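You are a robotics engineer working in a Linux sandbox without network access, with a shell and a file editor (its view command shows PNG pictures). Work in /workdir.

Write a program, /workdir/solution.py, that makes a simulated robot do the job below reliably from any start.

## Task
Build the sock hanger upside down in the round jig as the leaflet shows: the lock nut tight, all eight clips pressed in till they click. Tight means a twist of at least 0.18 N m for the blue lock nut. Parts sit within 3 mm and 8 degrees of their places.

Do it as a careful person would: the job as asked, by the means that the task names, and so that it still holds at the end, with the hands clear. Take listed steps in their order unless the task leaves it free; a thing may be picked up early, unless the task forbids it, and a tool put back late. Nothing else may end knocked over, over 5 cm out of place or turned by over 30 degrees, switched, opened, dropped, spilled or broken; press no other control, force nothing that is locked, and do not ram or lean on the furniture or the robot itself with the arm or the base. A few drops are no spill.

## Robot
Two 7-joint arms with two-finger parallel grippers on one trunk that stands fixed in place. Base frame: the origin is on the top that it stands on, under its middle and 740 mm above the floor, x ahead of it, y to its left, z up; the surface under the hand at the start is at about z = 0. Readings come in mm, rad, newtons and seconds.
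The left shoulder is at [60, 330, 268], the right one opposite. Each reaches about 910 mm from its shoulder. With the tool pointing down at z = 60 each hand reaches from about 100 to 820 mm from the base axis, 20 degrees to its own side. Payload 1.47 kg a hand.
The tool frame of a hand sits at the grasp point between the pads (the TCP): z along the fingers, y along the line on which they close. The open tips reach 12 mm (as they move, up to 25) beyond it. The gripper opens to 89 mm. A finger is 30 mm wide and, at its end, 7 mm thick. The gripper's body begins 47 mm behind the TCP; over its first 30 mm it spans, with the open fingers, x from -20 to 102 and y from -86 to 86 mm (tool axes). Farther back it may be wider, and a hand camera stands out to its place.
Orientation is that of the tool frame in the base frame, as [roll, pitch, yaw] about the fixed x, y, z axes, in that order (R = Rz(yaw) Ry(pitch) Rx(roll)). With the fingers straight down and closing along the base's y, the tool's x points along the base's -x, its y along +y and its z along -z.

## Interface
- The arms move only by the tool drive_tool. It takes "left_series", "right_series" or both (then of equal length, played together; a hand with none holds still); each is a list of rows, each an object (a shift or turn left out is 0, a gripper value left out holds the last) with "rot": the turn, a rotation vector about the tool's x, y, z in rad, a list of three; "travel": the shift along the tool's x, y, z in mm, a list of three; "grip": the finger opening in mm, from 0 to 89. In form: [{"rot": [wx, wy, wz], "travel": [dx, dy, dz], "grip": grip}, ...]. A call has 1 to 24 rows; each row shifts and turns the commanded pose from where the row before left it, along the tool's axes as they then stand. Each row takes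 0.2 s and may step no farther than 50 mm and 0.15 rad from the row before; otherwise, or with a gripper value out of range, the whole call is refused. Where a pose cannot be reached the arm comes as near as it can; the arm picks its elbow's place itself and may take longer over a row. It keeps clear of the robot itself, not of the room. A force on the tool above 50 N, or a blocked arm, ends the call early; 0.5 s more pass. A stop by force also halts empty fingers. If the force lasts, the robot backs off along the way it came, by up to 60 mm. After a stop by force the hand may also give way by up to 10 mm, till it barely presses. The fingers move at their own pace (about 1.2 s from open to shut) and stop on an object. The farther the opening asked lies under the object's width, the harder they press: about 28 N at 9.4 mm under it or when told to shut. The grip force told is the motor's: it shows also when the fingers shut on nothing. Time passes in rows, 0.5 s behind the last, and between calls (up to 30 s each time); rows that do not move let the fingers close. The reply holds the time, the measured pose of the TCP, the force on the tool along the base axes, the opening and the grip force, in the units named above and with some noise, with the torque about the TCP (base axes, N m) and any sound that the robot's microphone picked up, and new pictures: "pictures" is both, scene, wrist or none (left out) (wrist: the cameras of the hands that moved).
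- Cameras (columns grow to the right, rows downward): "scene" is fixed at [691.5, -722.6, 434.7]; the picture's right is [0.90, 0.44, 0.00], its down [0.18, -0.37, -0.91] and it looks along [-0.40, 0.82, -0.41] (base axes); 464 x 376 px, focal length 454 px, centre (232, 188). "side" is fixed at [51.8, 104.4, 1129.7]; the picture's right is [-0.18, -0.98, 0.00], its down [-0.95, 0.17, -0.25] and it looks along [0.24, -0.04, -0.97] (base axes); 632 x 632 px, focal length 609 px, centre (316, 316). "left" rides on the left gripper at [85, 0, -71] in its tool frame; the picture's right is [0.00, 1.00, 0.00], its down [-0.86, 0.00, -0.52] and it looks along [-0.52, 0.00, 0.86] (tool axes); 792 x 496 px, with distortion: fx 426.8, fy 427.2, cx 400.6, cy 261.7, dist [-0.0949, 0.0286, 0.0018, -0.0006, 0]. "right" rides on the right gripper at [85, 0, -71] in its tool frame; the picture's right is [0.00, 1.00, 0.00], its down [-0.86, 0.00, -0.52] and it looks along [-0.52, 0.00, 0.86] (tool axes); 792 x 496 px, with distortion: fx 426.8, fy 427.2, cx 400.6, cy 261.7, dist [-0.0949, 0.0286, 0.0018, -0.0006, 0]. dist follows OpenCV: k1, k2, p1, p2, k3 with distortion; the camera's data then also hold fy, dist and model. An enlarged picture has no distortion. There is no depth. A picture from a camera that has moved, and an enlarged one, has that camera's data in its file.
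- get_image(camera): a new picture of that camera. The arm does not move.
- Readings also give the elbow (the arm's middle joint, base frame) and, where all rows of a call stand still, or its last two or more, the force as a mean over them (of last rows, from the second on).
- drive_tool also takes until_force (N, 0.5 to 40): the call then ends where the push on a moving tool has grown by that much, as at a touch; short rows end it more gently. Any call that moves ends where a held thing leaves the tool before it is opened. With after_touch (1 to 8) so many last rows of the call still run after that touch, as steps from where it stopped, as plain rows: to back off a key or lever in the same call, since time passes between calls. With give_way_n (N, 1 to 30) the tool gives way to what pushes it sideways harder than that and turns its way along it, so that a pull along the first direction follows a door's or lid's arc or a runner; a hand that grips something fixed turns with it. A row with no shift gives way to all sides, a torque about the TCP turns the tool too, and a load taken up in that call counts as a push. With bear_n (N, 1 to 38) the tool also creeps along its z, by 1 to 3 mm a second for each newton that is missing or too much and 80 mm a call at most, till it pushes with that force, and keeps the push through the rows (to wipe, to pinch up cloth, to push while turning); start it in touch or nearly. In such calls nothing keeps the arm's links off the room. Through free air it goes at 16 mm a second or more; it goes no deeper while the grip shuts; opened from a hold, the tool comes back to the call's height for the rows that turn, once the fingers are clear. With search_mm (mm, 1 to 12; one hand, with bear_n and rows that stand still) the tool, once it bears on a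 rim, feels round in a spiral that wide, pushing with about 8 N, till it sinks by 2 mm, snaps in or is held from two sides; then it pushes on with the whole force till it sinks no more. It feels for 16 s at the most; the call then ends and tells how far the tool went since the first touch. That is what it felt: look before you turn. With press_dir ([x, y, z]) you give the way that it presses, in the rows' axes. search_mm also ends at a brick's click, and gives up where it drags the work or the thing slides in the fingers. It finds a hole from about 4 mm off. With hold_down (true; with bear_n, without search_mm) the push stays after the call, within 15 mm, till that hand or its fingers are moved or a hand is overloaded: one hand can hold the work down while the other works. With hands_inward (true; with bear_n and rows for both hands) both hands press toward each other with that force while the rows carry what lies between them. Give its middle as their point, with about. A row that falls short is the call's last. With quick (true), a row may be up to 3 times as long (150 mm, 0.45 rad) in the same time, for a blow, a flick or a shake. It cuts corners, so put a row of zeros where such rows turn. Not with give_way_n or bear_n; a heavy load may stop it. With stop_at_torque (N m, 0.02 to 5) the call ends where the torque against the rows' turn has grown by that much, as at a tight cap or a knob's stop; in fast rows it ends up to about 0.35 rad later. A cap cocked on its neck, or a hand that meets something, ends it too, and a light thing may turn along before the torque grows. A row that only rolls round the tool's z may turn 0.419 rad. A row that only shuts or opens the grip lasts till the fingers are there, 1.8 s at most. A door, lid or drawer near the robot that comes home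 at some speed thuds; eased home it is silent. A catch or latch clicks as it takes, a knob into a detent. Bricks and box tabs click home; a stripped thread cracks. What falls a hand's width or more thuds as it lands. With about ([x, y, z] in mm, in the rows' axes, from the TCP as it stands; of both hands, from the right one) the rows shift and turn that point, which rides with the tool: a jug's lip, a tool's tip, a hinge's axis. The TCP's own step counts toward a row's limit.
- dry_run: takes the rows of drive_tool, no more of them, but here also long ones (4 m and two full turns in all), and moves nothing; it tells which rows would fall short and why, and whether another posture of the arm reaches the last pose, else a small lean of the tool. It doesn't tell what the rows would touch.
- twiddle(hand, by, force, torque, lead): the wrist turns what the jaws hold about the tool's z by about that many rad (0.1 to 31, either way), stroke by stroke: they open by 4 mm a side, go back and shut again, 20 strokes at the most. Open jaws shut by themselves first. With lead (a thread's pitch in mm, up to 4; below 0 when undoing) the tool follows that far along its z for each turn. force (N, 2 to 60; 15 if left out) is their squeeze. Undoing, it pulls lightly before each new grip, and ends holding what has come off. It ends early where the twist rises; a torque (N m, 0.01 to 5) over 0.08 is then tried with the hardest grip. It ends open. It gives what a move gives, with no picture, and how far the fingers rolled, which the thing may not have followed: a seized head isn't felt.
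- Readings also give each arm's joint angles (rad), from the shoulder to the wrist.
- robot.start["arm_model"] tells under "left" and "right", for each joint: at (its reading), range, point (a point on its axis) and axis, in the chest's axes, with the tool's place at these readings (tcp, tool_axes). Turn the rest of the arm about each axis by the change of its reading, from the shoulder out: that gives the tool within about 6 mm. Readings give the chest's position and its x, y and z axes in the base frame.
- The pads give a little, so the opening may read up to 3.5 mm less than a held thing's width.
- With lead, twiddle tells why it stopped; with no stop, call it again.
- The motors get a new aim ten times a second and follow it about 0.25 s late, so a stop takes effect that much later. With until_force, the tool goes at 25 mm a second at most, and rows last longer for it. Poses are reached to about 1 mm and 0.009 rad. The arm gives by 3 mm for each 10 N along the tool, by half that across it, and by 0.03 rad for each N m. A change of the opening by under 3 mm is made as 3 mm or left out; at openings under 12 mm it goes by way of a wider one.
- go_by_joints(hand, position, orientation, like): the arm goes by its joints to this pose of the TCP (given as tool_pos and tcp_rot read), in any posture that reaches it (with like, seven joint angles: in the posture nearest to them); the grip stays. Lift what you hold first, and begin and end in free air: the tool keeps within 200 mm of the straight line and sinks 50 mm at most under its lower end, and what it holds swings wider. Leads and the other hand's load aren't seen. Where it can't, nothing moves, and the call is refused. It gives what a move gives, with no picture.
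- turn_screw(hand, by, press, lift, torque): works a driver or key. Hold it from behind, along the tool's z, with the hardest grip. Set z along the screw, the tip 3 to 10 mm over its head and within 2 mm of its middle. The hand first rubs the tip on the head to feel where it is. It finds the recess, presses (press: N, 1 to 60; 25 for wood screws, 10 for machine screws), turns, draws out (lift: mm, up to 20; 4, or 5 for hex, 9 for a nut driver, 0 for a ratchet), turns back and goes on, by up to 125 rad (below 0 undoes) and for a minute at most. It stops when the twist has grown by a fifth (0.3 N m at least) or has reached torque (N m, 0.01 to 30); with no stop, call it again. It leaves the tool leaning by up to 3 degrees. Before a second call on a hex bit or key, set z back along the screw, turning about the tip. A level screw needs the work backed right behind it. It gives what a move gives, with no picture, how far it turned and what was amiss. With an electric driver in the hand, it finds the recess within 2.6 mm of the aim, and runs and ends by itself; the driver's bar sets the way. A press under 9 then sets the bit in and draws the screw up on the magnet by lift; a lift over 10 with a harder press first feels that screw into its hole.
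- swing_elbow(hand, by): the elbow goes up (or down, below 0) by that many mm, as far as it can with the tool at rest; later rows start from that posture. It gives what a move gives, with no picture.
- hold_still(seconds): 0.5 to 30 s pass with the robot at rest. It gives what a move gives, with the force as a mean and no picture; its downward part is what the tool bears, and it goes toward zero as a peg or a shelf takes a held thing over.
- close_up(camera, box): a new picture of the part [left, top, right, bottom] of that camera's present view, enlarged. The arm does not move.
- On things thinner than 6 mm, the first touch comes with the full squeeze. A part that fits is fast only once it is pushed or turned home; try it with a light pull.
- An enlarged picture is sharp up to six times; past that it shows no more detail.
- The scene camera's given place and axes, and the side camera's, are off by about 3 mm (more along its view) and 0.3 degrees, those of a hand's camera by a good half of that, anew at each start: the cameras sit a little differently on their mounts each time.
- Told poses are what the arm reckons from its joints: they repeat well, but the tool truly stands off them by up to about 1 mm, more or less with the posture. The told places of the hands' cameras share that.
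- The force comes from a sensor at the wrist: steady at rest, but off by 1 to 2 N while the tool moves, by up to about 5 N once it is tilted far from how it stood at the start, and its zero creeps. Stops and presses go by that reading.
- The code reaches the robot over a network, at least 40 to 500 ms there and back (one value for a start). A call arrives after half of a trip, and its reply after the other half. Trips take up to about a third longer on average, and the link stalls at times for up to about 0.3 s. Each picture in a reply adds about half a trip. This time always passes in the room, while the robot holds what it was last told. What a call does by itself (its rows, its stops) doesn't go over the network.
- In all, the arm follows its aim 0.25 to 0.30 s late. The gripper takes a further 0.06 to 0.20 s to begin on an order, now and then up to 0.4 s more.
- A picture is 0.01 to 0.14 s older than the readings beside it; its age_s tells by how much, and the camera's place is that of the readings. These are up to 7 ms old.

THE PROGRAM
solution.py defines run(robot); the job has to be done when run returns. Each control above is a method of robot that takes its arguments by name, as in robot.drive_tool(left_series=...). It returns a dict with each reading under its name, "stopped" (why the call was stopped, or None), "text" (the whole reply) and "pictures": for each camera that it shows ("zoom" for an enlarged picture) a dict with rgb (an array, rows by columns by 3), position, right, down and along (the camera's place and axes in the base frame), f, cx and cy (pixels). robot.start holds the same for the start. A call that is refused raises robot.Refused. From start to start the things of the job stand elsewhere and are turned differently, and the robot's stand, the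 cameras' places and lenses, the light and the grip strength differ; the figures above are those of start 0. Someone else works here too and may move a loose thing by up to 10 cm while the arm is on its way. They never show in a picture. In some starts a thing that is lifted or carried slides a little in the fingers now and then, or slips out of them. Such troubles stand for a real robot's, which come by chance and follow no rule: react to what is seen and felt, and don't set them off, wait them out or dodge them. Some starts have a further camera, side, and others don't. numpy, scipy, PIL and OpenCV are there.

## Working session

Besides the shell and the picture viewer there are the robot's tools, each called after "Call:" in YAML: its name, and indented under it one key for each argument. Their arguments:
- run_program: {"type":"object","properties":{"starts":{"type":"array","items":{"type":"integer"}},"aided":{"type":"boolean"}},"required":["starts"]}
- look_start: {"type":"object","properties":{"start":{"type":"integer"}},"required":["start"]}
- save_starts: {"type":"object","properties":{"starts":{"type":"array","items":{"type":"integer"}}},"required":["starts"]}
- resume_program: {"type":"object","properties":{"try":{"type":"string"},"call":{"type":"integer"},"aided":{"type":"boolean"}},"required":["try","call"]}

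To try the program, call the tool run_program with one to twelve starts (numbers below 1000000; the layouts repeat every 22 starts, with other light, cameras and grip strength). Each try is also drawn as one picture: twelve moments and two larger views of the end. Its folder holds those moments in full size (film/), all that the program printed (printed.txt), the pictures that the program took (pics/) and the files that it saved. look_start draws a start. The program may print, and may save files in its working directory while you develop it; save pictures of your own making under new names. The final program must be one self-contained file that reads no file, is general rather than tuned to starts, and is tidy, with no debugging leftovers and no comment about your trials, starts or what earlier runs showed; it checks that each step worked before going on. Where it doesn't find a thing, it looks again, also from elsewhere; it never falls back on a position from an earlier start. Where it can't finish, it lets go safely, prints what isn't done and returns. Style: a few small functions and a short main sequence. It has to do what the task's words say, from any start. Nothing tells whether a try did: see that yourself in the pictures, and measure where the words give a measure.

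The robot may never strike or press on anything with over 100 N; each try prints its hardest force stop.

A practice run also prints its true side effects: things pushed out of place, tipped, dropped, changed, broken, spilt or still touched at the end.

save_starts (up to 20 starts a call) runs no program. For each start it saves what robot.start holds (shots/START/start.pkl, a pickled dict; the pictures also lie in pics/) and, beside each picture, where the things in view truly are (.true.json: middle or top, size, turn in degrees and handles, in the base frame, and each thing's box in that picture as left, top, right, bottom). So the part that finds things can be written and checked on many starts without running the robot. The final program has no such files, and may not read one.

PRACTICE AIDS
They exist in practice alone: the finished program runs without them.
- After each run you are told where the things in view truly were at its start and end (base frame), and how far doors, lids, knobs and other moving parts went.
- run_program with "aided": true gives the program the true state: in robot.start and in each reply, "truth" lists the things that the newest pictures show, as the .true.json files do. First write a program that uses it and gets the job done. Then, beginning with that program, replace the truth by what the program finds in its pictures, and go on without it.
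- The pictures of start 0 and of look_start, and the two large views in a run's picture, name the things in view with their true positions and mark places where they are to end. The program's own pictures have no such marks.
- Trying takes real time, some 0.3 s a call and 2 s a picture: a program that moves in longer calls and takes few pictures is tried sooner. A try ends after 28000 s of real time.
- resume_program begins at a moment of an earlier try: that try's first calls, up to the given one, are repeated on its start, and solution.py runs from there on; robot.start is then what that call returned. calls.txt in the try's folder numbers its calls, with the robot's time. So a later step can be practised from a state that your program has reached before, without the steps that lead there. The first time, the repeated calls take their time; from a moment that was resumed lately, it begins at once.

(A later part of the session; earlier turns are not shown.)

View /workdir/runs/064_start21/film.png

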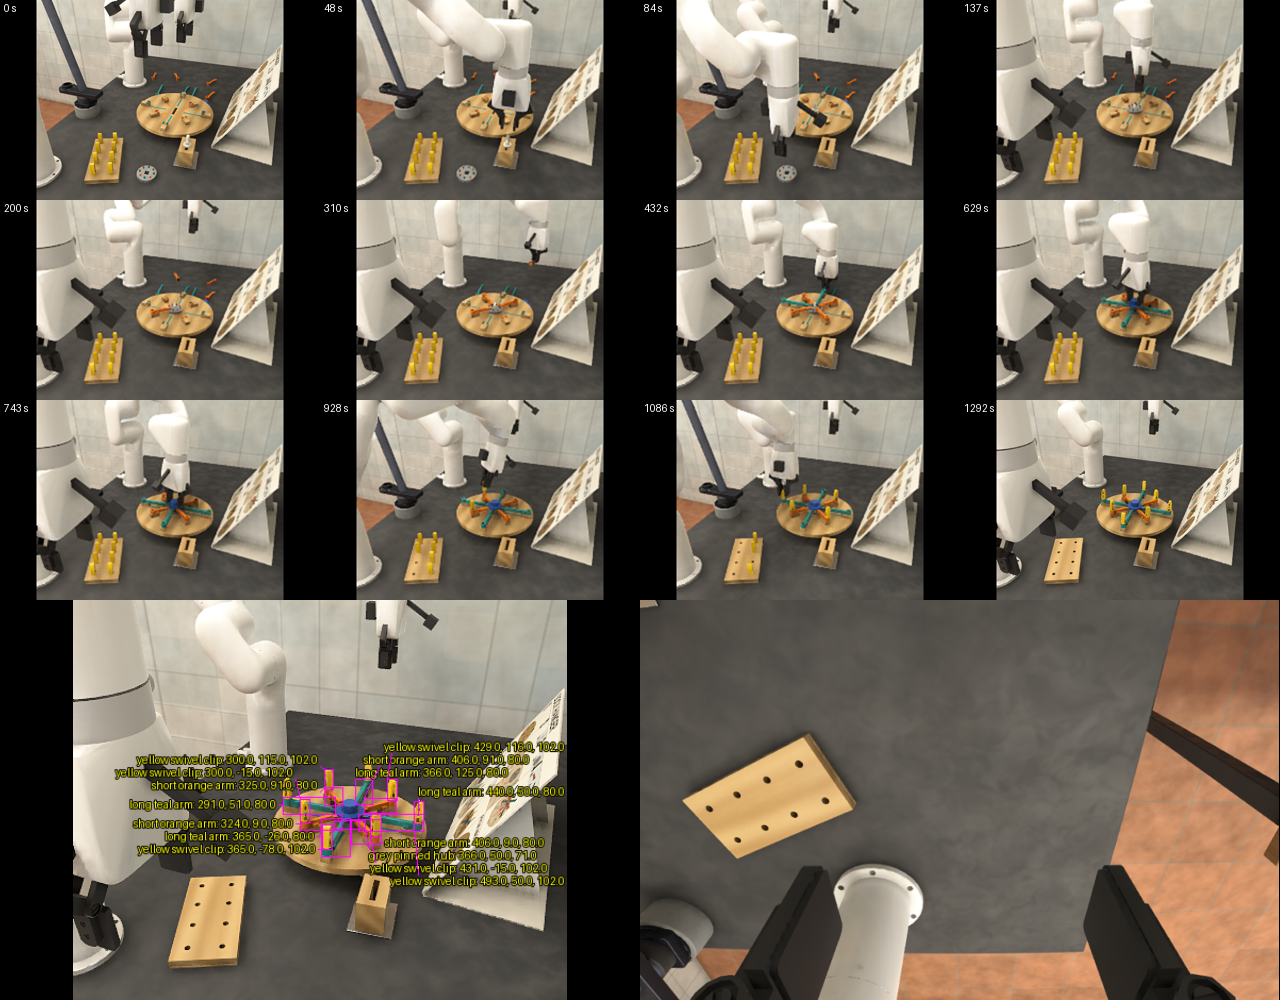

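```bash
cd /workdir; python - <<'E'
from PIL import Image
ims=[Image.open(f'runs/064_start21/pics/{n}_right.png') for n in (760,763,766,769)]
W,H=ims[0].size
o=Image.new('RGB',(2*W,2*H))
for i,m in enumerate(ims): o.paste(m,((i%2)*W,(i//2)*H))
o.save('/tmp/v21.png')
E
grep -n "def measure" -A45 dev/p6_bench.py; grep -n "def views_round" -A32 dev/p6_bench.py; cat dev/res.sh; cat dev/dbg.py | head -60
```

```text
212:    def measure(self, views, parts, load=(), slack=SEATED):
213-        """Updates the poses of some built parts from pictures; tells the jig's pose in them and the parts' scores."""
214-        jig, score = fit(views, JIG, self.hand.jig, (1, 1, 0.3, 0.0005, 0.0005, 0.01), self.things()[1:] + list(load), reach=2)
215-        jig, scores = jig if score > 0.6 else self.hand.jig, []
216-        for part in parts:
217-            shape = HOOK_HEAD if part.kind is HOOKS else part.kind.shape
218-            pose, score = fit(views, shape, jig @ part.pose, slack, self.things(part)[1:] + list(load), reach=3)
219-            if score > 0.45:
220-                part.pose = inv(jig) @ pose
221-            scores.append(score)
222-        return jig, scores
223-
224-
225-# ---------------------------------------------------------------- planning
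226-
227-def strain(hand, tool, opening, cloud):
228-    """How awkward a tool pose is: infinite where it is out of reach or the gripper would touch something."""
229-    twist, wrist = abs(hand.twist(tool)), hand.wrist(tool)
230-    tips = apply(tool, [(0, side * (opening / 2 + 3.5), tip_reach(opening)) for side in (1, -1)]) - hand.shoulder
231-    unfolded = min(np.hypot(norm(wrist[:2]) - 76, wrist[2] - 268) - 141, norm(wrist[:2]) - 170, norm(tips[:, :2], axis=1).min() - 92)
232-    if twist > 2.75 or unfolded < 0 or lean_of(tool) > 1.16 or apply(tool, gripper_corners(opening))[:, 2].min() < 0.7:
233-        return np.inf
234-    gap, failures = gap_round(tool, opening, cloud), sum(alike(tool, failed, 70) for failed in hand.failed)
235-    if gap < 0.9 or failures > 2:
236-        return np.inf
237-    return 4 / gap + 6 * failures + 4 * max(twist - 2.2, 0) + 10 * max(lean_of(tool) - 0.6, 0) + max(3 - unfolded / 6, 0)
238-
239-
240-def set_downs(kind, grasp, held):
241-    """(cost, tool pose over the origin) for letting a part go on the table; best where it settles nearest to upright."""
242-    options, corners = [], gripper_corners(grasp.width + 5)
243-    for axis, angle in product(np.eye(3)[:2], np.radians(range(-64, 65, 4))):
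244-        tool = tool_down((0, 0, 0), 0) @ pose_of(turn=axis * angle)
245-        points = apply(tool @ held, kind.shape.vertices)
246-        tool = raised(tool, -min(points[:, 2].min(), apply(tool, corners)[:, 2].min() - 0.8))
247-        topple, settled = min((tilt_of(tool @ held @ inv(stance)), tilt_of(stance)) for stance in kind.stances)
248-        height = apply(tool @ held, kind.shape.middle)[2]
249-        options.append((24 * settled * (not kind.holder) + 12 * topple + (0.25 if axis[1] else 0.7) * height + abs(angle), tool))
250-    return sorted(options, key=lambda option: option[0])
251-
252-
253-def easiest(bench, part, grasps, ends_of):
254-    """The grasps that keep clear of the room, the easiest first, each with its easiest ends: [(grasp, ends)]."""
255-    hand, cloud, plans = bench.hand, bench.cloud(part), []
256-    for grasp in grasps:
257-        tool = part.pose @ grasp.tool
--
424:def measure_load(hand, view):
425-    """Updates the held part's pose in the tool from a picture, in case it has slid."""
426-    load, axes = hand.load, level((0, 0, 0), heading_of(hand.pose))
427-    believed, tips = hand.pose @ load.held, hand.pose @ pose_of((0, 0, 18))
428-    flips = [level((0, 0, 0), yaw) for yaw in BOTH_WAYS[:1 + (load.kind is HOOKS)]]
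429-    trials = [(believed, FIRM, 0.07), (believed, SLID, 0)]
430-    trials += [(raised(tips @ pose_of(turn=(0, pitch, 0)) @ inv(tips) @ believed, -sink), SLID, -0.15)
431-               for pitch, sink in ((0, 6), (0.17, 2), (-0.17, 2))]
432-    best, most = believed, 0.4
433-    for (guess, slack, bonus), flip in product(trials, flips):
434-        if most < 1 + bonus:
435-            pose, score = fit([view], load.kind.shape, guess @ flip, slack, reach=4, axes=axes)
436-            best, most = (pose @ flip, score + bonus) if score + bonus > most else (best, most)
437-    load.held = inv(hand.pose) @ best
438-
439-
440-def line_up(bench, seat_of, guides):
441-    """Measures the held part and its seat from just over it, and sets it before the entry; tells the seat."""
442-    hand, load, view = bench.hand, bench.hand.load, bench.hand.look()
443-    measure_load(hand, view)
444-    jig, _ = bench.measure([view], guides, [(load.kind.shape, hand.pose @ load.held)])
445-    seat = jig @ seat_of()
446-    for height in (7, 4.5, 2):
447-        hand.move(raised(seat, load.kind.entry + height) @ inv(load.held), step=5)
448-    return seat
449-
450-
451-def push_in(hand, goal, again):
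452-    """Lowers the held part till it bears; if it has landed on an edge before, the tool then feels round."""
453-    hand.move(raised(goal, -5), step=2.5, until_force=4)
454-    if again and (hand.pose - goal)[2, 3] > hand.load.kind.proud:
455-        hand.bear(8, search_mm=5)
456-        hand.ease()
457-
458-
459-def feel_in(hand, goal, again):
460-    """Lowers the held part without bearing on the hub, which tips easily; at each touch on an edge it tries a little aside."""
461-    kind = hand.load.kind
462-    for number in range(8 if again else 16):
463-        aim = shifted(goal, 0.5 * np.sqrt(number) * unit(2.4 * number))
464-        hand.move(raised(aim, (hand.pose - goal)[2, 3] + 1.5 * (number > 0)), step=1.5)
465-        hand.move(aim, step=0.4, until_force=2)
466-        if (hand.pose - goal)[2, 3] < kind.proud:
467-            return
468-
469-
140:    def views_round(self, point, distance=260):
141-        """Pictures of a point from up to four sides; where the arm gets to none, it tries again from its straight posture."""
142-        hand, cloud, views = self.hand, self.cloud(), []
143-        azimuth = bearing(point - hand.shoulder)
144-        easier = unit(azimuth) * np.sign(450 - norm(point - hand.shoulder))
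145-        hand.grip(89)
146-        for twist in sorted((-2.1, -0.7, 0.7, 2.1), reverse=bool(hand.twist(hand.pose) > 0)):
147-            poses = (hand.viewpoint(point + more * easier, distance + more * 0.7, azimuth + twist) for more in (0, 45, 90, 135, 180))
148-            pose = next((pose for pose in poses if strain(hand, pose, 89, cloud) < 5 and hand.reaches(pose, self.clear)), None)
149-            if pose is not None:
150-                hand.travel(pose, self.clear)
151-                views.append(hand.look())
152-        if views or alike(hand.pose, hand.berth):
153-            return views
154-        hand.straighten(0)
155-        return self.views_round(point, distance)
156-
157-    def free_spokes(self, kind):
158-        return {spoke for spoke in range(8) if spoke_colour(spoke) == kind.colour} - {spoke_of(arm.pose) for arm in of_kind(self.built, kind)}
159-
160-    def hints(self, kind):
161-        """Poses in which a lost part is likely and hard to make out: a hook in a slot, an arm just off its pin."""
162-        slots = [raised(self.hand.jig, JIG_TOP)] + [pose for shape, pose in self.fixtures if shape is STAND_BLOCK]
163-        return ([slot @ pose_of((x, 0, 0)) for slot in slots for x in range(-16, 17, 8) if kind is HOOKS]
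164-                + [self.hand.jig @ arm_seat(spoke) @ pose_of((x, 0, 4)) for spoke in self.free_spokes(kind) for x in (-5, 5)])
165-
166-    def search(self, kind, point):
167-        """Looks round a point for a part that may lie in any way, and may have shifted the hub; tells whether it found one."""
168-        if self.hand.state["time_s"] > LAST_SEARCH_S:
169-            raise DeadEnd(f"the search for the {kind.name} takes too long")
170-        views = self.views_round(np.array([*point[:2], 45]))
171-        if len(views) < 2:
172-            return False
# res.sh run call [extra.py] : build for a resume from a snapshot
cd /workdir; (echo -n "CALL = $2; SNAP = "; cat runs/$1/snap$(printf %04d $2).txt; echo) > /tmp/snap.py; sh dev/build.sh dev/dbg.py /tmp/snap.py $3


# ================================================================ development only
import pickle, sys, traceback, time, random
np.set_printoptions(precision=2, suppress=True, linewidth=200)
_print = print
def print(*a): (log if "Trying" in str(a[0]) else _print)(*a)
_log = open("log.txt", "w"); _n = [0, 0]; _drop = {}; _rng = random.Random(1)
def log(*a):
    _print(*[round(float(x), 2) if isinstance(x, (float, np.floating)) else x for x in a], file=_log, flush=True)
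def six(p): return "[%.2f %.2f %.2f | %.2f %.2f %.2f]" % (*p[:3, 3], *np.degrees(turn_of(p)))
_names = {id(v): k for k, v in list(globals().items()) if isinstance(v, Shape)}; _names.update({id(v): k for k, v in ARMS.items()})
_call = Hand.call
def call(self, control, **a):
    try: _call(self, control, **a)
    except Trouble: _n[1] += 1; log("  DROP call", _n[1], self.state["time_s"], self.read("tool_pos"), self.state["text"].split("chest axes")[-1][52:].replace("\n", " ")); raise
    r = self.state; _n[1] += 1
    rows = a.get(self.side + "_series", []); extra = {k: v for k, v in a.items() if "series" not in k and k not in ("press_dir", "hand")}
    snd = [l for l in r["text"].split("\n") if not l.startswith(("left", "right", "chest", "time_s", "head")) and l.strip()]
    if r["stopped"] or snd or set(extra) - {"pictures"} or any(x.get("grip")==0 for x in rows):
        log("  .", self.side[0], r["time_s"], control[:5], len(rows), extra, self.read("tool_pos"), "F", self.read("ft_force"), "T", self.read("torque"), "w", self.width, "J3 %.1f" % self.read("joint angles")[2], " ".join(snd).replace("the force on the tool changed by as much as was asked; the commanded pose now lies on the row's line, as far along as the tool got","TOUCH")[:600])
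    return r
Hand.call = call
_look = Hand.look
def look(self):
    v = _look(self); _n[0] += 1; v.name = "v%03d" % _n[0]
    p = dict(v.lens); p.update(error=self.camera_error, gains=self.gains, tool=self.pose, width=self.width, jig=self.jig)
    p["rgb"] = cv2.imencode(".png", p["rgb"][:, :, ::-1])[1]; pickle.dump(p, open(v.name + ".pkl", "wb"))
    log("look", v.name, self.side, self.state["time_s"], self.read("tool_pos"), "hd %.0f" % np.degrees(heading_of(self.pose)), "J", self.read("joint angles").round(1))
    return v
Hand.look = look
_fit = fit
def fit(views, shape, guess, *a, **k):
    p, s = _fit(views, shape, guess, *a, **k); who = sys._getframe(1).f_code.co_name
    if who not in ("spot", "spot_jig", "calibrate", "spot_fallen", "best_with"):
        cov = a[1] if len(a) > 1 else k.get("covers", ())
        m = match(views[0], shape, p, cov, .8); g = np.full(len(m[0]), 9.); g[m[3]] = abs(misfit(views[0], p, m))
        pickle.dump((_names.get(id(shape)), p, views[0].project(apply(p, m[0])), g, guess), open(views[0].name + ".fit", "ab"))
        log("   fit", who, _names.get(id(shape)), "%.2f n%d" % (s, len(g)), "d", six(inv(guess) @ p))
    return p, s
def traced(cls, name, after):
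    f = getattr(cls, name) if cls else globals()[name]
    def g(*a, **k):
        t = time.process_time(); r = f(*a, **k); traced.t = time.process_time() - t; after(r, *a, **k); return r
    setattr(cls, name, g) if cls else globals().__setitem__(name, g)
def _fallen(r, views, shape, colour, stances, centre, known, hints):
    pickle.dump(([v.name for v in views], _names[id(shape)], centre, [(_names[id(s)], p) for s, p in known], r), open(views[0].name + ".search", "wb"))
    log("SEARCH", views[0].name, len(views), _names[id(shape)], centre, "score", r[1], "" if r[0] is None else "at %s tilt %.0f" % (apply(r[0], shape.middle), np.degrees(tilt_of(r[0]))), "cpu", traced.t)
traced(None, "spot_fallen", _fallen)
traced(None, "spot_leaflet", lambda r, v, j: log("leaflet", None if r is None else six(r), traced.t))
traced(None, "calibrate", lambda r, h, *a: log("calib", h.side, six(h.jig), h.camera_error[:3], h.camera_error[3:] * 1000))
traced(Bench, "survey", lambda r, b, k: log("survey", [(p.kind.name, *p.middle[:2].round().tolist(), round(np.degrees(yaw_of(p.pose)))) for p in b.loose if p.kind in k]))
traced(None, "release", lambda r, b, *a, **k: log("BUILT", b.built[-1].kind.name, six(b.built[-1].pose)))
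traced(None, "plan", lambda r, b, p, s=(): log("plan", p.kind.name, p.middle.round(), len(s), r and "lean %.0f -> %s" % (np.degrees(lean_of(p.pose @ r[0].tool)), "table" if r[1] is None else "%.0f" % np.degrees(lean_of(r[1] @ r[0].tool))), "cpu", traced.t))
traced(None, "line_up", lambda r, b, *a: log("   over", (b.hand.pose @ b.hand.load.held - r)[:3, 3], np.degrees(turn_of(inv(r) @ b.hand.pose @ b.hand.load.held))))
traced(None, "lay_down", lambda r, b: log("LAID", b.lost[-1][1], "lean %.0f" % np.degrees(lean_of(b.hand.pose))))
_shapes = {k: v for k, v in list(globals().items()) if isinstance(v, Shape)}; _shapes.update(ARMS)
def _snap(b):
    P = lambda ps: [(KINDS.index(p.kind), p.pose.tolist(), p.stray) for p in ps]; L = lambda x: None if x is None else np.asarray(x).tolist()
    ld = b.hand and b.hand.load
```

View /tmp/v21.png

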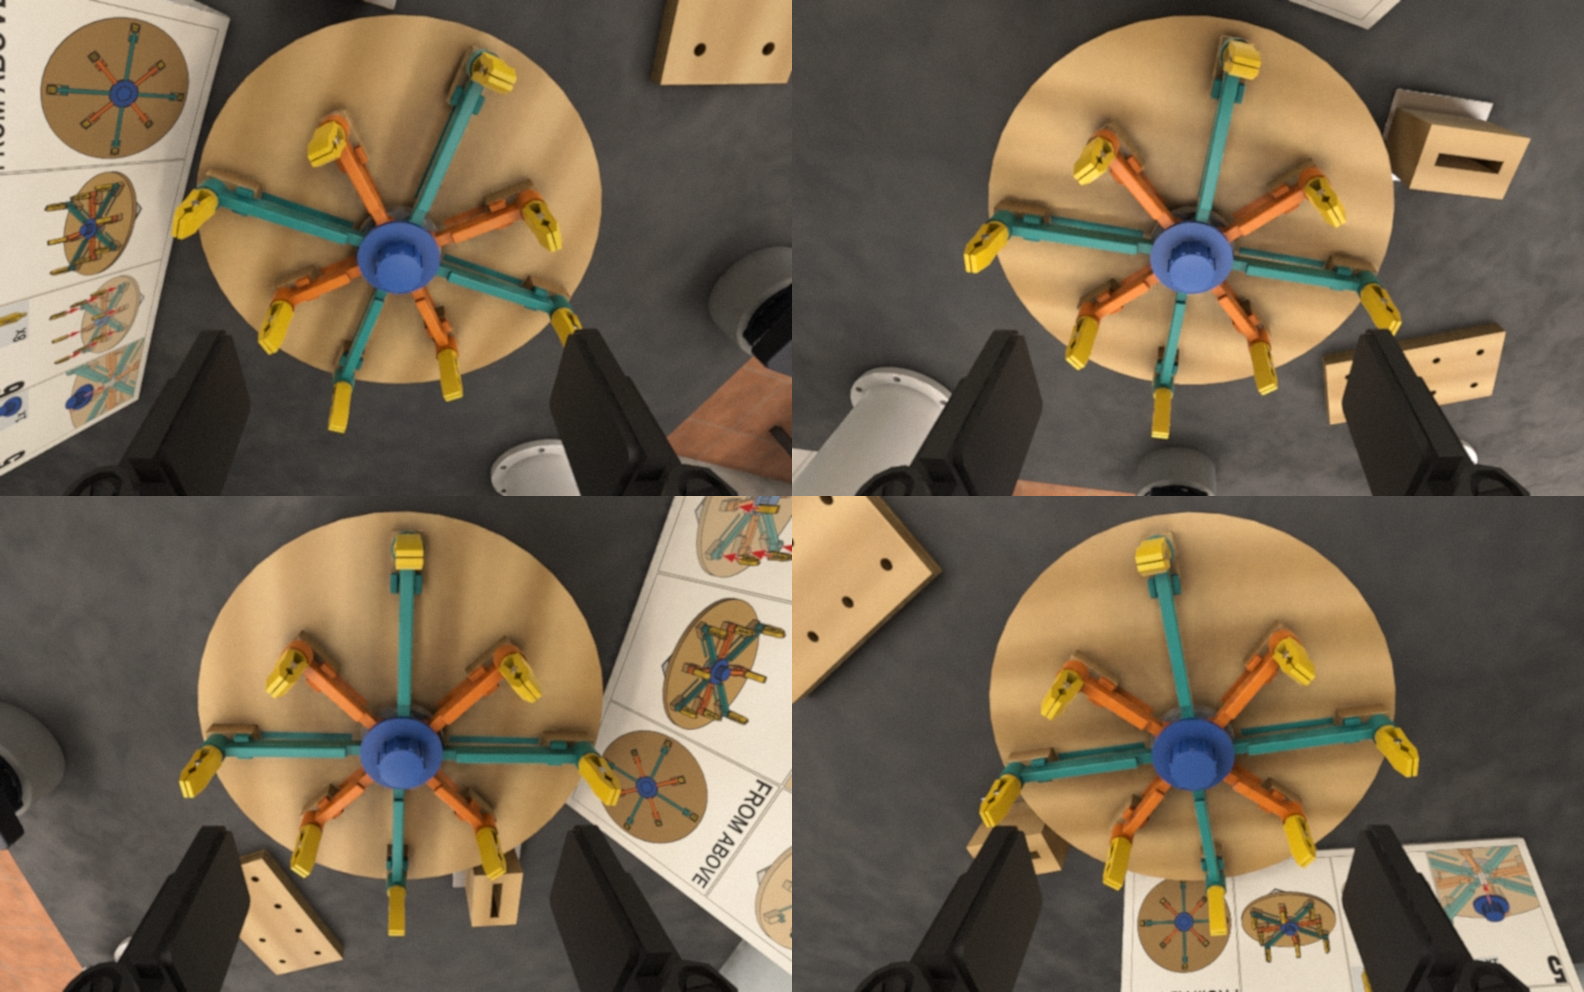

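```bash
cd /workdir; cat dev/off.py; cat runs/064_start21/pics/760_right.json; echo; grep -n "class View" -A50 solution.py; grep -n "^def calibrate" -A32 solution.py; grep -n "^def place_of" -B25 -A12 solution.py; grep -n "^SEATED\|^FIRM\|^SLID" solution.py
```

```text
# offline bench from a snapshot:  exec(open('dev/off.py').read()); b=bench('047_start13', 70); found(b,'047_start13',19)
import pickle,glob,os,sys,time
os.chdir('/tmp')
for f in sorted(glob.glob('/workdir/dev/p[1-7]_*.py'))+['/workdir/dev/dbg.py']: exec(open(f).read())
print=_print
class R:
    Refused=KeyError; start=pickle.load(open('/workdir/shots/4/start.pkl','rb'))
Hand.reaches=lambda *a:True; Hand.grip=lambda *a:None; Hand.straighten=lambda *a:False
def bench(run,call):
    global SNAP
    f=max(x for x in glob.glob('/workdir/runs/%s/snap*.txt'%run) if int(x[-8:-4])<=call); SNAP=eval(open(f).read()); return Bench(R)
def found(b,run,view):
    names,shape,centre,known,r=pickle.load(open('/workdir/runs/%s/v%03d.search'%(run,view),'rb'))
    p=Part(next(k for k in KINDS if k.shape is _shapes[shape]),r[0],True); b.loose.append(p); return p
def why(hand,tool,opening,cloud):
    twist, wrist = hand.twist(tool), hand.wrist(tool)
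    unfolded = min(np.hypot(norm(wrist[:2]) - 76, wrist[2] - 268) - 141, norm(wrist[:2]) - 170)
    return 'lean %2.0f hd %4.0f tw %4.1f unf %4.0f low %5.1f gap %4.1f'%(np.degrees(lean_of(tool)),np.degrees(heading_of(tool)),twist,unfolded,apply(tool,gripper_corners(opening))[:,2].min(),gap_round(tool,opening,cloud))
{"position": [417.3, -85.0, 324.2], "right": [-0.9327, -0.3605, 0.0007], "down": [-0.3079, 0.7976, 0.5187], "along": [-0.1877, 0.4836, -0.855], "f": 426.8, "cx": 400.6, "cy": 261.7, "fy": 427.2, "dist": [-0.0949, 0.0286, 0.0018, -0.0006, 0], "model": "radial", "age_s": 0.05}
287:class View:
288-    """A picture with its camera; covers are the (shape, pose) pairs that may hide what is sought."""
289-
290-    def __init__(self, picture, error=np.zeros(6), gains=1.0, offset=(0, 0, 0)):
291-        self.lens, self.covers = picture, []
292-        self.rgb = (picture["rgb"] * gains).astype(np.float32)
293-        axes = Rotation.from_matrix(np.array([picture[k] for k in ("right", "down", "along")]).T)
294-        self.told = pose_of(picture["position"] + np.array(offset), axes.as_rotvec())
295-        self.pose = self.told @ pose_of(error[:3], error[3:])
296-        self.size = np.array(self.rgb.shape[1::-1])
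297-        self.focal = np.array([picture["f"], picture.get("fy", picture["f"])])
298-        self.centre = np.array([picture["cx"], picture["cy"]]) - 0.5
299-        self.dist = np.array(picture.get("dist", np.zeros(5)), float)
300-
301-    def project(self, points, camera=None):
302-        x, y, z = apply(inv(self.pose if camera is None else camera), points).T
303-        x, y = (x / z.clip(1)).clip(-1.6, 1.6), (y / z.clip(1)).clip(-1.6, 1.6)
304-        k1, k2, p1, p2, k3 = self.dist
305-        r = x * x + y * y
306-        gain = 1 + r * (k1 + r * (k2 + r * k3))
307-        bent = (x * gain + 2 * p1 * x * y + p2 * (r + 2 * x * x), y * gain + p1 * (r + 2 * y * y) + 2 * p2 * x * y)
308-        return np.stack(bent, -1) * self.focal + self.centre
309-
310-    def on_level(self, pixels, z):
311-        flat = (np.reshape(pixels, (-1, 1, 2)) - self.centre) / self.focal
312-        flat = cv2.undistortPoints(flat, np.eye(3), self.dist)[:, 0]
313-        rays = np.c_[flat, np.ones(len(flat))] @ self.pose[:3, :3].T
314-        return (self.pose[:3, 3] + rays * (z - self.pose[2, 3]) / rays[:, 2:].clip(max=-0.02)).squeeze()
315-
316-    def scale(self, point):
317-        """Pixels per mm at a point."""
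318-        return self.focal[0] / max(apply(inv(self.pose), point)[2], 1)
319-
320-    def shows(self, points, margin=4):
321-        pixels = self.project(points)
322-        return ((pixels > margin) & (pixels < self.size - margin)).all(-1)
323-
324-    def uncovered(self, points, covers):
325-        free = self.shows(points)
326-        for shape, pose in covers:
327-            back = inv(pose)
328-            eye, local = apply(back, self.pose[:3, 3]), apply(back, points)
329-            for number in shape.in_line(eye, local):
330-                free &= ~shape.solids[number].hides(eye, local, grow=0.8, reach=0.985)
331-        return free
332-
333-    @cached_property
334-    def hsv(self):
335-        return cv2.split(cv2.cvtColor(cv2.GaussianBlur(self.rgb, (0, 0), 0.8) / 255, cv2.COLOR_RGB2HSV))
336-
337-    def mask(self, colour):
941:def calibrate(hand, jig, clear):
942-    """Looks at the jig from all sides, and fits its pose together with the camera's mounting error."""
943-    views, azimuth = [], bearing(jig[:3, 3] - hand.shoulder)
944-    for twist, aside, distance in ((-2.1, -60, 200), (-1.0, 60, 260), (0, -60, 260), (1.0, 60, 190), (2.1, 0, 220)):
945-        point = apply(jig, (0, 0, JIG_TOP)) + aside * unit(azimuth + twist + np.pi / 2)
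946-        hand.travel(hand.viewpoint(point, distance, azimuth + twist), clear)
947-        views.append(hand.look())
948-    guesses = [[fit([view], JIG, jig @ level((0, 0, 0), yaw), reach=8) for view in views] for yaw in (0, np.pi / 2)]
949-    fits = max(guesses, key=lambda fits: sum(score for _, score in fits))
950-    if min(score for _, score in fits) < 0.6:
951-        raise Trouble("the jig could not be measured")
952-    matches = [match(view, JIG, pose, (), 1.5) for view, (pose, _) in zip(views, fits)]
953-
954-    def jig_at(values):
955-        return level(fits[0][0][:3, 3] * (1, 1, 0) + values[:3], yaw_of(fits[0][0]) + values[3])
956-
957-    def errors(values):
958-        mounting = pose_of(values[4:7], values[7:])
959-        gaps = [misfit(view, jig_at(values), m, view.told @ mounting) for view, m in zip(views, matches)]
960-        return np.r_[softened(np.concatenate(gaps), 0.3), values[2], values[4:7] / 5, values[7:] * 60]
961-    values = least_squares(errors, np.zeros(10), x_scale=[1, 1, 1, 0.01, 1, 1, 1, 0.01, 0.01, 0.01]).x
962-    hand.jig, hand.camera_error = jig_at(values), values[4:]
963-
964-
965-# ---------------------------------------------------------------- what is where
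966-
967-LAST_SEARCH_S = 3300
968-
969-
970-def of_kind(parts, *kinds):
971-    return [part for part in parts if part.kind in kinds]
972-
973-
1542-    while nut.pose[2, 3] < THREAD_TOP + LEAD / 2:
1543-        hand.grip(48)
1544-        grip_nut(bench, nut, roll)
1545-        hand.move(raised(hand.pose, LEAD) @ pose_of(turn=(0, 0, -2 * roll)))
1546-        nut.pose[2, 3] += LEAD
1547-    bench.built.remove(nut)
1548-    hand.load = Load(NUTS, NUTS.grasps[0], inv(NUTS.grasps[0].tool))
1549-    hand.move(raised(hand.pose, 20), step=2)
1550-
1551-
1552-def lock(bench, nut):
1553-    """Tightens the nut if all arms are in their seats. If they aren't, or it doesn't run down, it comes off again."""
1554-    hand = bench.use(NUTS.side)
1555-    if not (arms_sit(bench, nut) and run_down(bench, nut) and tighten(bench, nut)):
1556-        take_off(bench, nut)
1557-        raise Trouble("the lock nut had to come off again")
1558-    bench.locked, nut.pose[2, 3] = True, NUT_SEAT
1559-    hand.grip(48)
1560-    hand.move(backed(hand.pose, 45), step=10)
1561-
1562-
1563-def socket_of(arm):
1564-    return arm.pose @ pose_of((arm_length(arm.kind.colour), 0, 15))
1565-
1566-
1567:def place_of(part):
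1568-    """Where the leaflet wants the nut or a clip, turned as it is."""
1569-    spoke = spoke_of(part.pose)
1570-    radius = PIN_CIRCLE + arm_length(spoke_colour(spoke)) if part.kind is CLIPS else 0
1571-    return level(radius * unit(spoke * np.pi / 4) + (0, 0, part.pose[2, 3]), yaw_of(part.pose))
1572-
1573-
1574-def press(hand):
1575-    """Presses the held clip, ever harder, till it clicks; tells whether it did."""
1576-    for force in (12, 18, 24, 30, 34, 38):
1577-        if "snap" not in hand.heard:
1578-            hand.bear(force, give_way_n=1.5)
1579-    hand.ease()
421:SEATED = (3, 3, 0.02, 0.001, 0.001, 0.1)
1212:FIRM, SLID = (3, 0.5, 0.05, 0.002, 0.002, 0.05), (3, 0.5, 3, 0.01, 0.1, 0.05)
```

```bash
cd /workdir; sed -n 1,200p dev/p7_job.py; sed -n 236,280p dev/p7_job.py
```

```text
# ---------------------------------------------------------------- the job

HUB_SEAT, NUT_SEAT, THREAD_TOP, NUT_DROP, FLANGE = 62.0, 80.0, 89.0, 91.8, 4.0
PITCH, STROKE = 1.5, 2.0
LEAST_TWIST, SNUG_TWIST, FULL_TWIST = 0.2, 0.24, 0.33
SETBACKS = 40
LEAD = PITCH * STROKE / (2 * np.pi)


def fit_hook(bench, kind):
    seat = fetch(bench, kind, [level((0, 0, JIG_TOP), yaw) for yaw in BOTH_WAYS])
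    insert(bench, lambda: seat)
    release(bench, seat)


def fit_hub(bench, kind):
    """Sets the hub on the hook's square, and slides both to the middle of the slot."""
    hook, = of_kind(bench.built, HOOKS)
    seat = fetch(bench, kind, [level((0, 0, HUB_SEAT), yaw) for yaw in QUARTERS])
    insert(bench, lambda: level((*hook.pose[:2, 3], HUB_SEAT), yaw_of(seat) + wrap(yaw_of(hook.pose), np.pi / 2) / 2), [hook])
    hand = bench.hand
    hand.move(raised(hand.jig @ seat, 0.5) @ inv(hand.load.held), step=1)
    hook.pose[:2, 3] = 0
    release(bench, seat)


def fit_arm(bench, kind):
    hub, = of_kind(bench.built, HUBS)
    spoke = spoke_of(fetch(bench, kind, [arm_seat(spoke, hub.pose) for spoke in bench.free_spokes(kind)]))
    insert(bench, lambda: raised(arm_seat(spoke, hub.pose), 0.3), [hub], feel_in)
    release(bench, arm_seat(spoke, hub.pose))


def arms_sit(bench, centre):
    """Measures the part at the centre, and looks whether every arm is still on its pin and in its fork."""
    (hub,), arms = of_kind(bench.built, HUBS), of_kind(bench.built, *ARM_KINDS.values())
    views = bench.views_round(apply(bench.hand.jig, (0, 0, NUT_SEAT)))
    if len(views) < 2:
        raise Trouble("the arms could not be looked over")
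    centre.pose[:2, 3] = hub.pose[:2, 3]
    bench.measure(views, [centre])
    hub.pose[:2, 3] = centre.pose[:2, 3]
    for arm in arms:
        arm.pose = seat = arm_seat(spoke_of(arm.pose), hub.pose)
        score, = bench.measure(views, [arm], slack=FREE)[1]
        ends = [(0, 0, 4), (arm_length(arm.kind.colour), 0, 4)]
        stray, arm.pose = norm(apply(arm.pose, ends) - apply(seat, ends), axis=1).max(), seat
        if score < 0.38 or stray > 3.3:
            bench.unseat(arm)
    return not any(unfitted(bench, kind) for kind in ARM_KINDS.values())


def fit_nut(bench, kind):
    """Slips the nut over the post and lets it drop the last bit: a thread that takes a held nut jolts the arms off the hub."""
    hook, = of_kind(bench.built, HOOKS)
    if not arms_sit(bench, hook):
        raise Trouble("an arm has left its seat")
    seat = fetch(bench, kind, [level((0, 0, NUT_SEAT), yaw) for yaw in TWELFTHS])
    insert(bench, lambda: level((*hook.pose[:2, 3], NUT_DROP), yaw_of(seat)), lower=feel_in)
    release(bench, level((*hook.pose[:2, 3], THREAD_TOP), yaw_of(seat)), fast=True)


def over_nut(hand, height):
    """The tool pose, its tips at a height over the nut's seat, whose fingers centre the nut along the slot."""
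    poses = [hand.jig @ tool_down((0, 0, NUT_SEAT + height + tip_reach(29)), heading) for heading in (np.pi / 2, -np.pi / 2)]
    return min(poses, key=lambda pose: abs(hand.twist(pose)))


def grip_nut(bench, nut, roll=0.0, along=0.0):
    """Takes hold of the nut on its thread, with the wrist rolled by an angle and shifted along the slot."""
    hand = bench.hand
    goal = over_nut(hand, max(nut.pose[2, 3] - NUT_SEAT, 0) + FLANGE + 2) @ pose_of(turn=(0, 0, roll))
    goal = shifted(goal, along * hand.jig[:3, 0])
    if norm((hand.pose - goal)[:3, 3]) > 10:
        hand.grip(48)
        bench.go(raised(goal, 20))
    hand.move(goal, step=4, until_force=8)
    hand.grip(0)


def run_down(bench, nut):
    """Runs the nut down, centring it at each stroke, till it is snug; feels whether its flange is then down."""
    hand = bench.hand
    while nut.pose[2, 3] > NUT_SEAT - 5:
        grip_nut(bench, nut)
        nut.pose[2, 3] -= LEAD
        if "rose to the torque" in hand.call("twiddle", hand=hand.side, by=STROKE, lead=PITCH, torque=SNUG_TWIST)["text"]:
            hand.move(raised(over_nut(hand, 0), (hand.pose - over_nut(hand, 0))[2, 3]), step=3)
            hand.move(over_nut(hand, FLANGE - 5), step=1, until_force=3)
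            gap = (hand.pose - over_nut(hand, FLANGE))[2, 3] + tip_reach(29) - tip_reach(hand.width)
            hand.move(raised(hand.pose, 3), step=3)
            return gap < 1.6
    return False


def tighten(bench, nut):
    """Turns the snug nut on in small steps, reading the twist at rest after each; tells whether it is tight."""
    hand, twists = bench.hand, [0]
    grip_nut(bench, nut)
    zero = hand.read("torque")[2]
    while len(twists) < 18 and twists[-1] < FULL_TWIST:
        hand.drive([{"rot": [0, 0, 0.03]}, {}, {}])
        twists.append(hand.read("torque")[2] - zero)
    return max(twists) > LEAST_TWIST


def take_off(bench, nut):
    """Rolls the nut back past the top of its thread and lifts it off."""
    hand, roll = bench.hand, 0.6 * STROKE
    while nut.pose[2, 3] < THREAD_TOP + LEAD / 2:
        hand.grip(48)
        grip_nut(bench, nut, roll)
        hand.move(raised(hand.pose, LEAD) @ pose_of(turn=(0, 0, -2 * roll)))
        nut.pose[2, 3] += LEAD
    bench.built.remove(nut)
    hand.load = Load(NUTS, NUTS.grasps[0], inv(NUTS.grasps[0].tool))
    hand.move(raised(hand.pose, 20), step=2)


def lock(bench, nut):
    """Tightens the nut if all arms are in their seats. If they aren't, or it doesn't run down, it comes off again."""
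    hand = bench.use(NUTS.side)
    if not (arms_sit(bench, nut) and run_down(bench, nut) and tighten(bench, nut)):
        take_off(bench, nut)
        raise Trouble("the lock nut had to come off again")
    bench.locked, nut.pose[2, 3] = True, NUT_SEAT
    hand.grip(48)
    hand.move(backed(hand.pose, 45), step=10)


def socket_of(arm):
    return arm.pose @ pose_of((arm_length(arm.kind.colour), 0, 15))


def place_of(part):
    """Where the leaflet wants the nut or a clip, turned as it is."""
    spoke = spoke_of(part.pose)
    radius = PIN_CIRCLE + arm_length(spoke_colour(spoke)) if part.kind is CLIPS else 0
    return level(radius * unit(spoke * np.pi / 4) + (0, 0, part.pose[2, 3]), yaw_of(part.pose))


def press(hand):
    """Presses the held clip, ever harder, till it clicks; tells whether it did."""
    for force in (12, 18, 24, 30, 34, 38):
        if "snap" not in hand.heard:
            hand.bear(force, give_way_n=1.5)
    hand.ease()
    return "snap" in hand.heard


def fit_clip(bench, kind):
    """Fits a clip in a free socket. One that has fallen over is first stood in a socket, to be taken from above."""
    taken = {spoke_of(clip.pose) for clip in of_kind(bench.built, kind)}
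    arms = {spoke_of(arm.pose): arm for arm in of_kind(bench.built, *ARM_KINDS.values()) if spoke_of(arm.pose) not in taken}
    lying = not queue(bench, kind)[0].upright
    seat = fetch(bench, kind, [socket_of(arm) @ level((0, 0, 0), yaw) for arm in arms.values() for yaw in (TWELFTHS if lying else BOTH_WAYS)])
    hand, arm = bench.hand, arms[spoke_of(seat)]
    hand.heard = ""
    insert(bench, lambda: level(socket_of(arm)[:3, 3], yaw_of(seat)), [arm])
    seat = level(socket_of(arm)[:3, 3], yaw_of(seat))
    if not ("snap" in hand.heard if lying else press(hand)):
        bench.lost.append((kind, apply(hand.jig, seat[:3, 3])))
        let_go(hand)
        raise Trouble("the clip stands in its socket but has not clicked")
    seat = place_of(Part(kind, seat))
    hand.move(shifted(hand.pose, (hand.jig @ seat - hand.pose @ hand.load.held)[:3, 3] * (1, 1, 0)), step=1)
    release(bench, seat, fast=True)


STEPS = {HOOKS: fit_hook, HUBS: fit_hub, ARM_KINDS["teal"]: fit_arm, ARM_KINDS["orange"]: fit_arm, NUTS: fit_nut, CLIPS: fit_clip}


def unfitted(bench, kind):
    return kind.count - len(of_kind(bench.built, kind))


def next_kind(bench):
    """The kind that the leaflet asks for next, or None.

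    The arms make one step. Strays come first, from the top; then the outer ones, which make room for the inner.
    """
    kind, arms = next((kind for kind in KINDS if unfitted(bench, kind)), None), of_kind(bench.loose, *ARM_KINDS.values())
    if kind in ARM_KINDS.values() and arms:
        shoulder = bench.hands[kind.side].shoulder
        return max(arms, key=lambda arm: (not arm.cornered, arm.stray * arm.middle[2], norm(arm.middle - shoulder))).kind
    return kind


def advance(bench):
    """Puts right what the last step left, and takes the next one."""
    if bench.hand and bench.hand.load:
        lay_down(bench)
    if of_kind(bench.built, NUTS) and not bench.locked:
        return lock(bench, *of_kind(bench.built, NUTS))
    bench.recover()
    bench.use(next_kind(bench).side)
    kind = next_kind(bench)
    STEPS[kind](bench, kind)


def leave(bench, refusal):
    """Lets go of what is in hand and takes the hands away."""
    for hand in sorted(bench.hands.values(), key=lambda hand: hand is not bench.hand):
        try:
            if hand.load:
                lay_down(bench)
        except (Trouble, DeadEnd, refusal):
            hand.load = None
            hand.grip(89)
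        try:
            hand.park()
        except (Trouble, refusal) as trouble:
            print(f"The {hand.side} hand could not be parked: {trouble}.")


def run(robot):
    bench = Bench(robot)
    try:
        build(bench, robot.Refused)
        faults = finish(bench)
    except (Trouble, DeadEnd, robot.Refused) as trouble:
        faults = [str(trouble)] + [f"{unfitted(bench, kind)} x {kind.name} not fitted" for kind in KINDS if unfitted(bench, kind)]
        faults += [] if bench.locked else ["the lock nut is not tight"]
    leave(bench, robot.Refused)
    print("Not done: " + "; ".join(faults) + "." if faults else "The sock hanger is built.")
```

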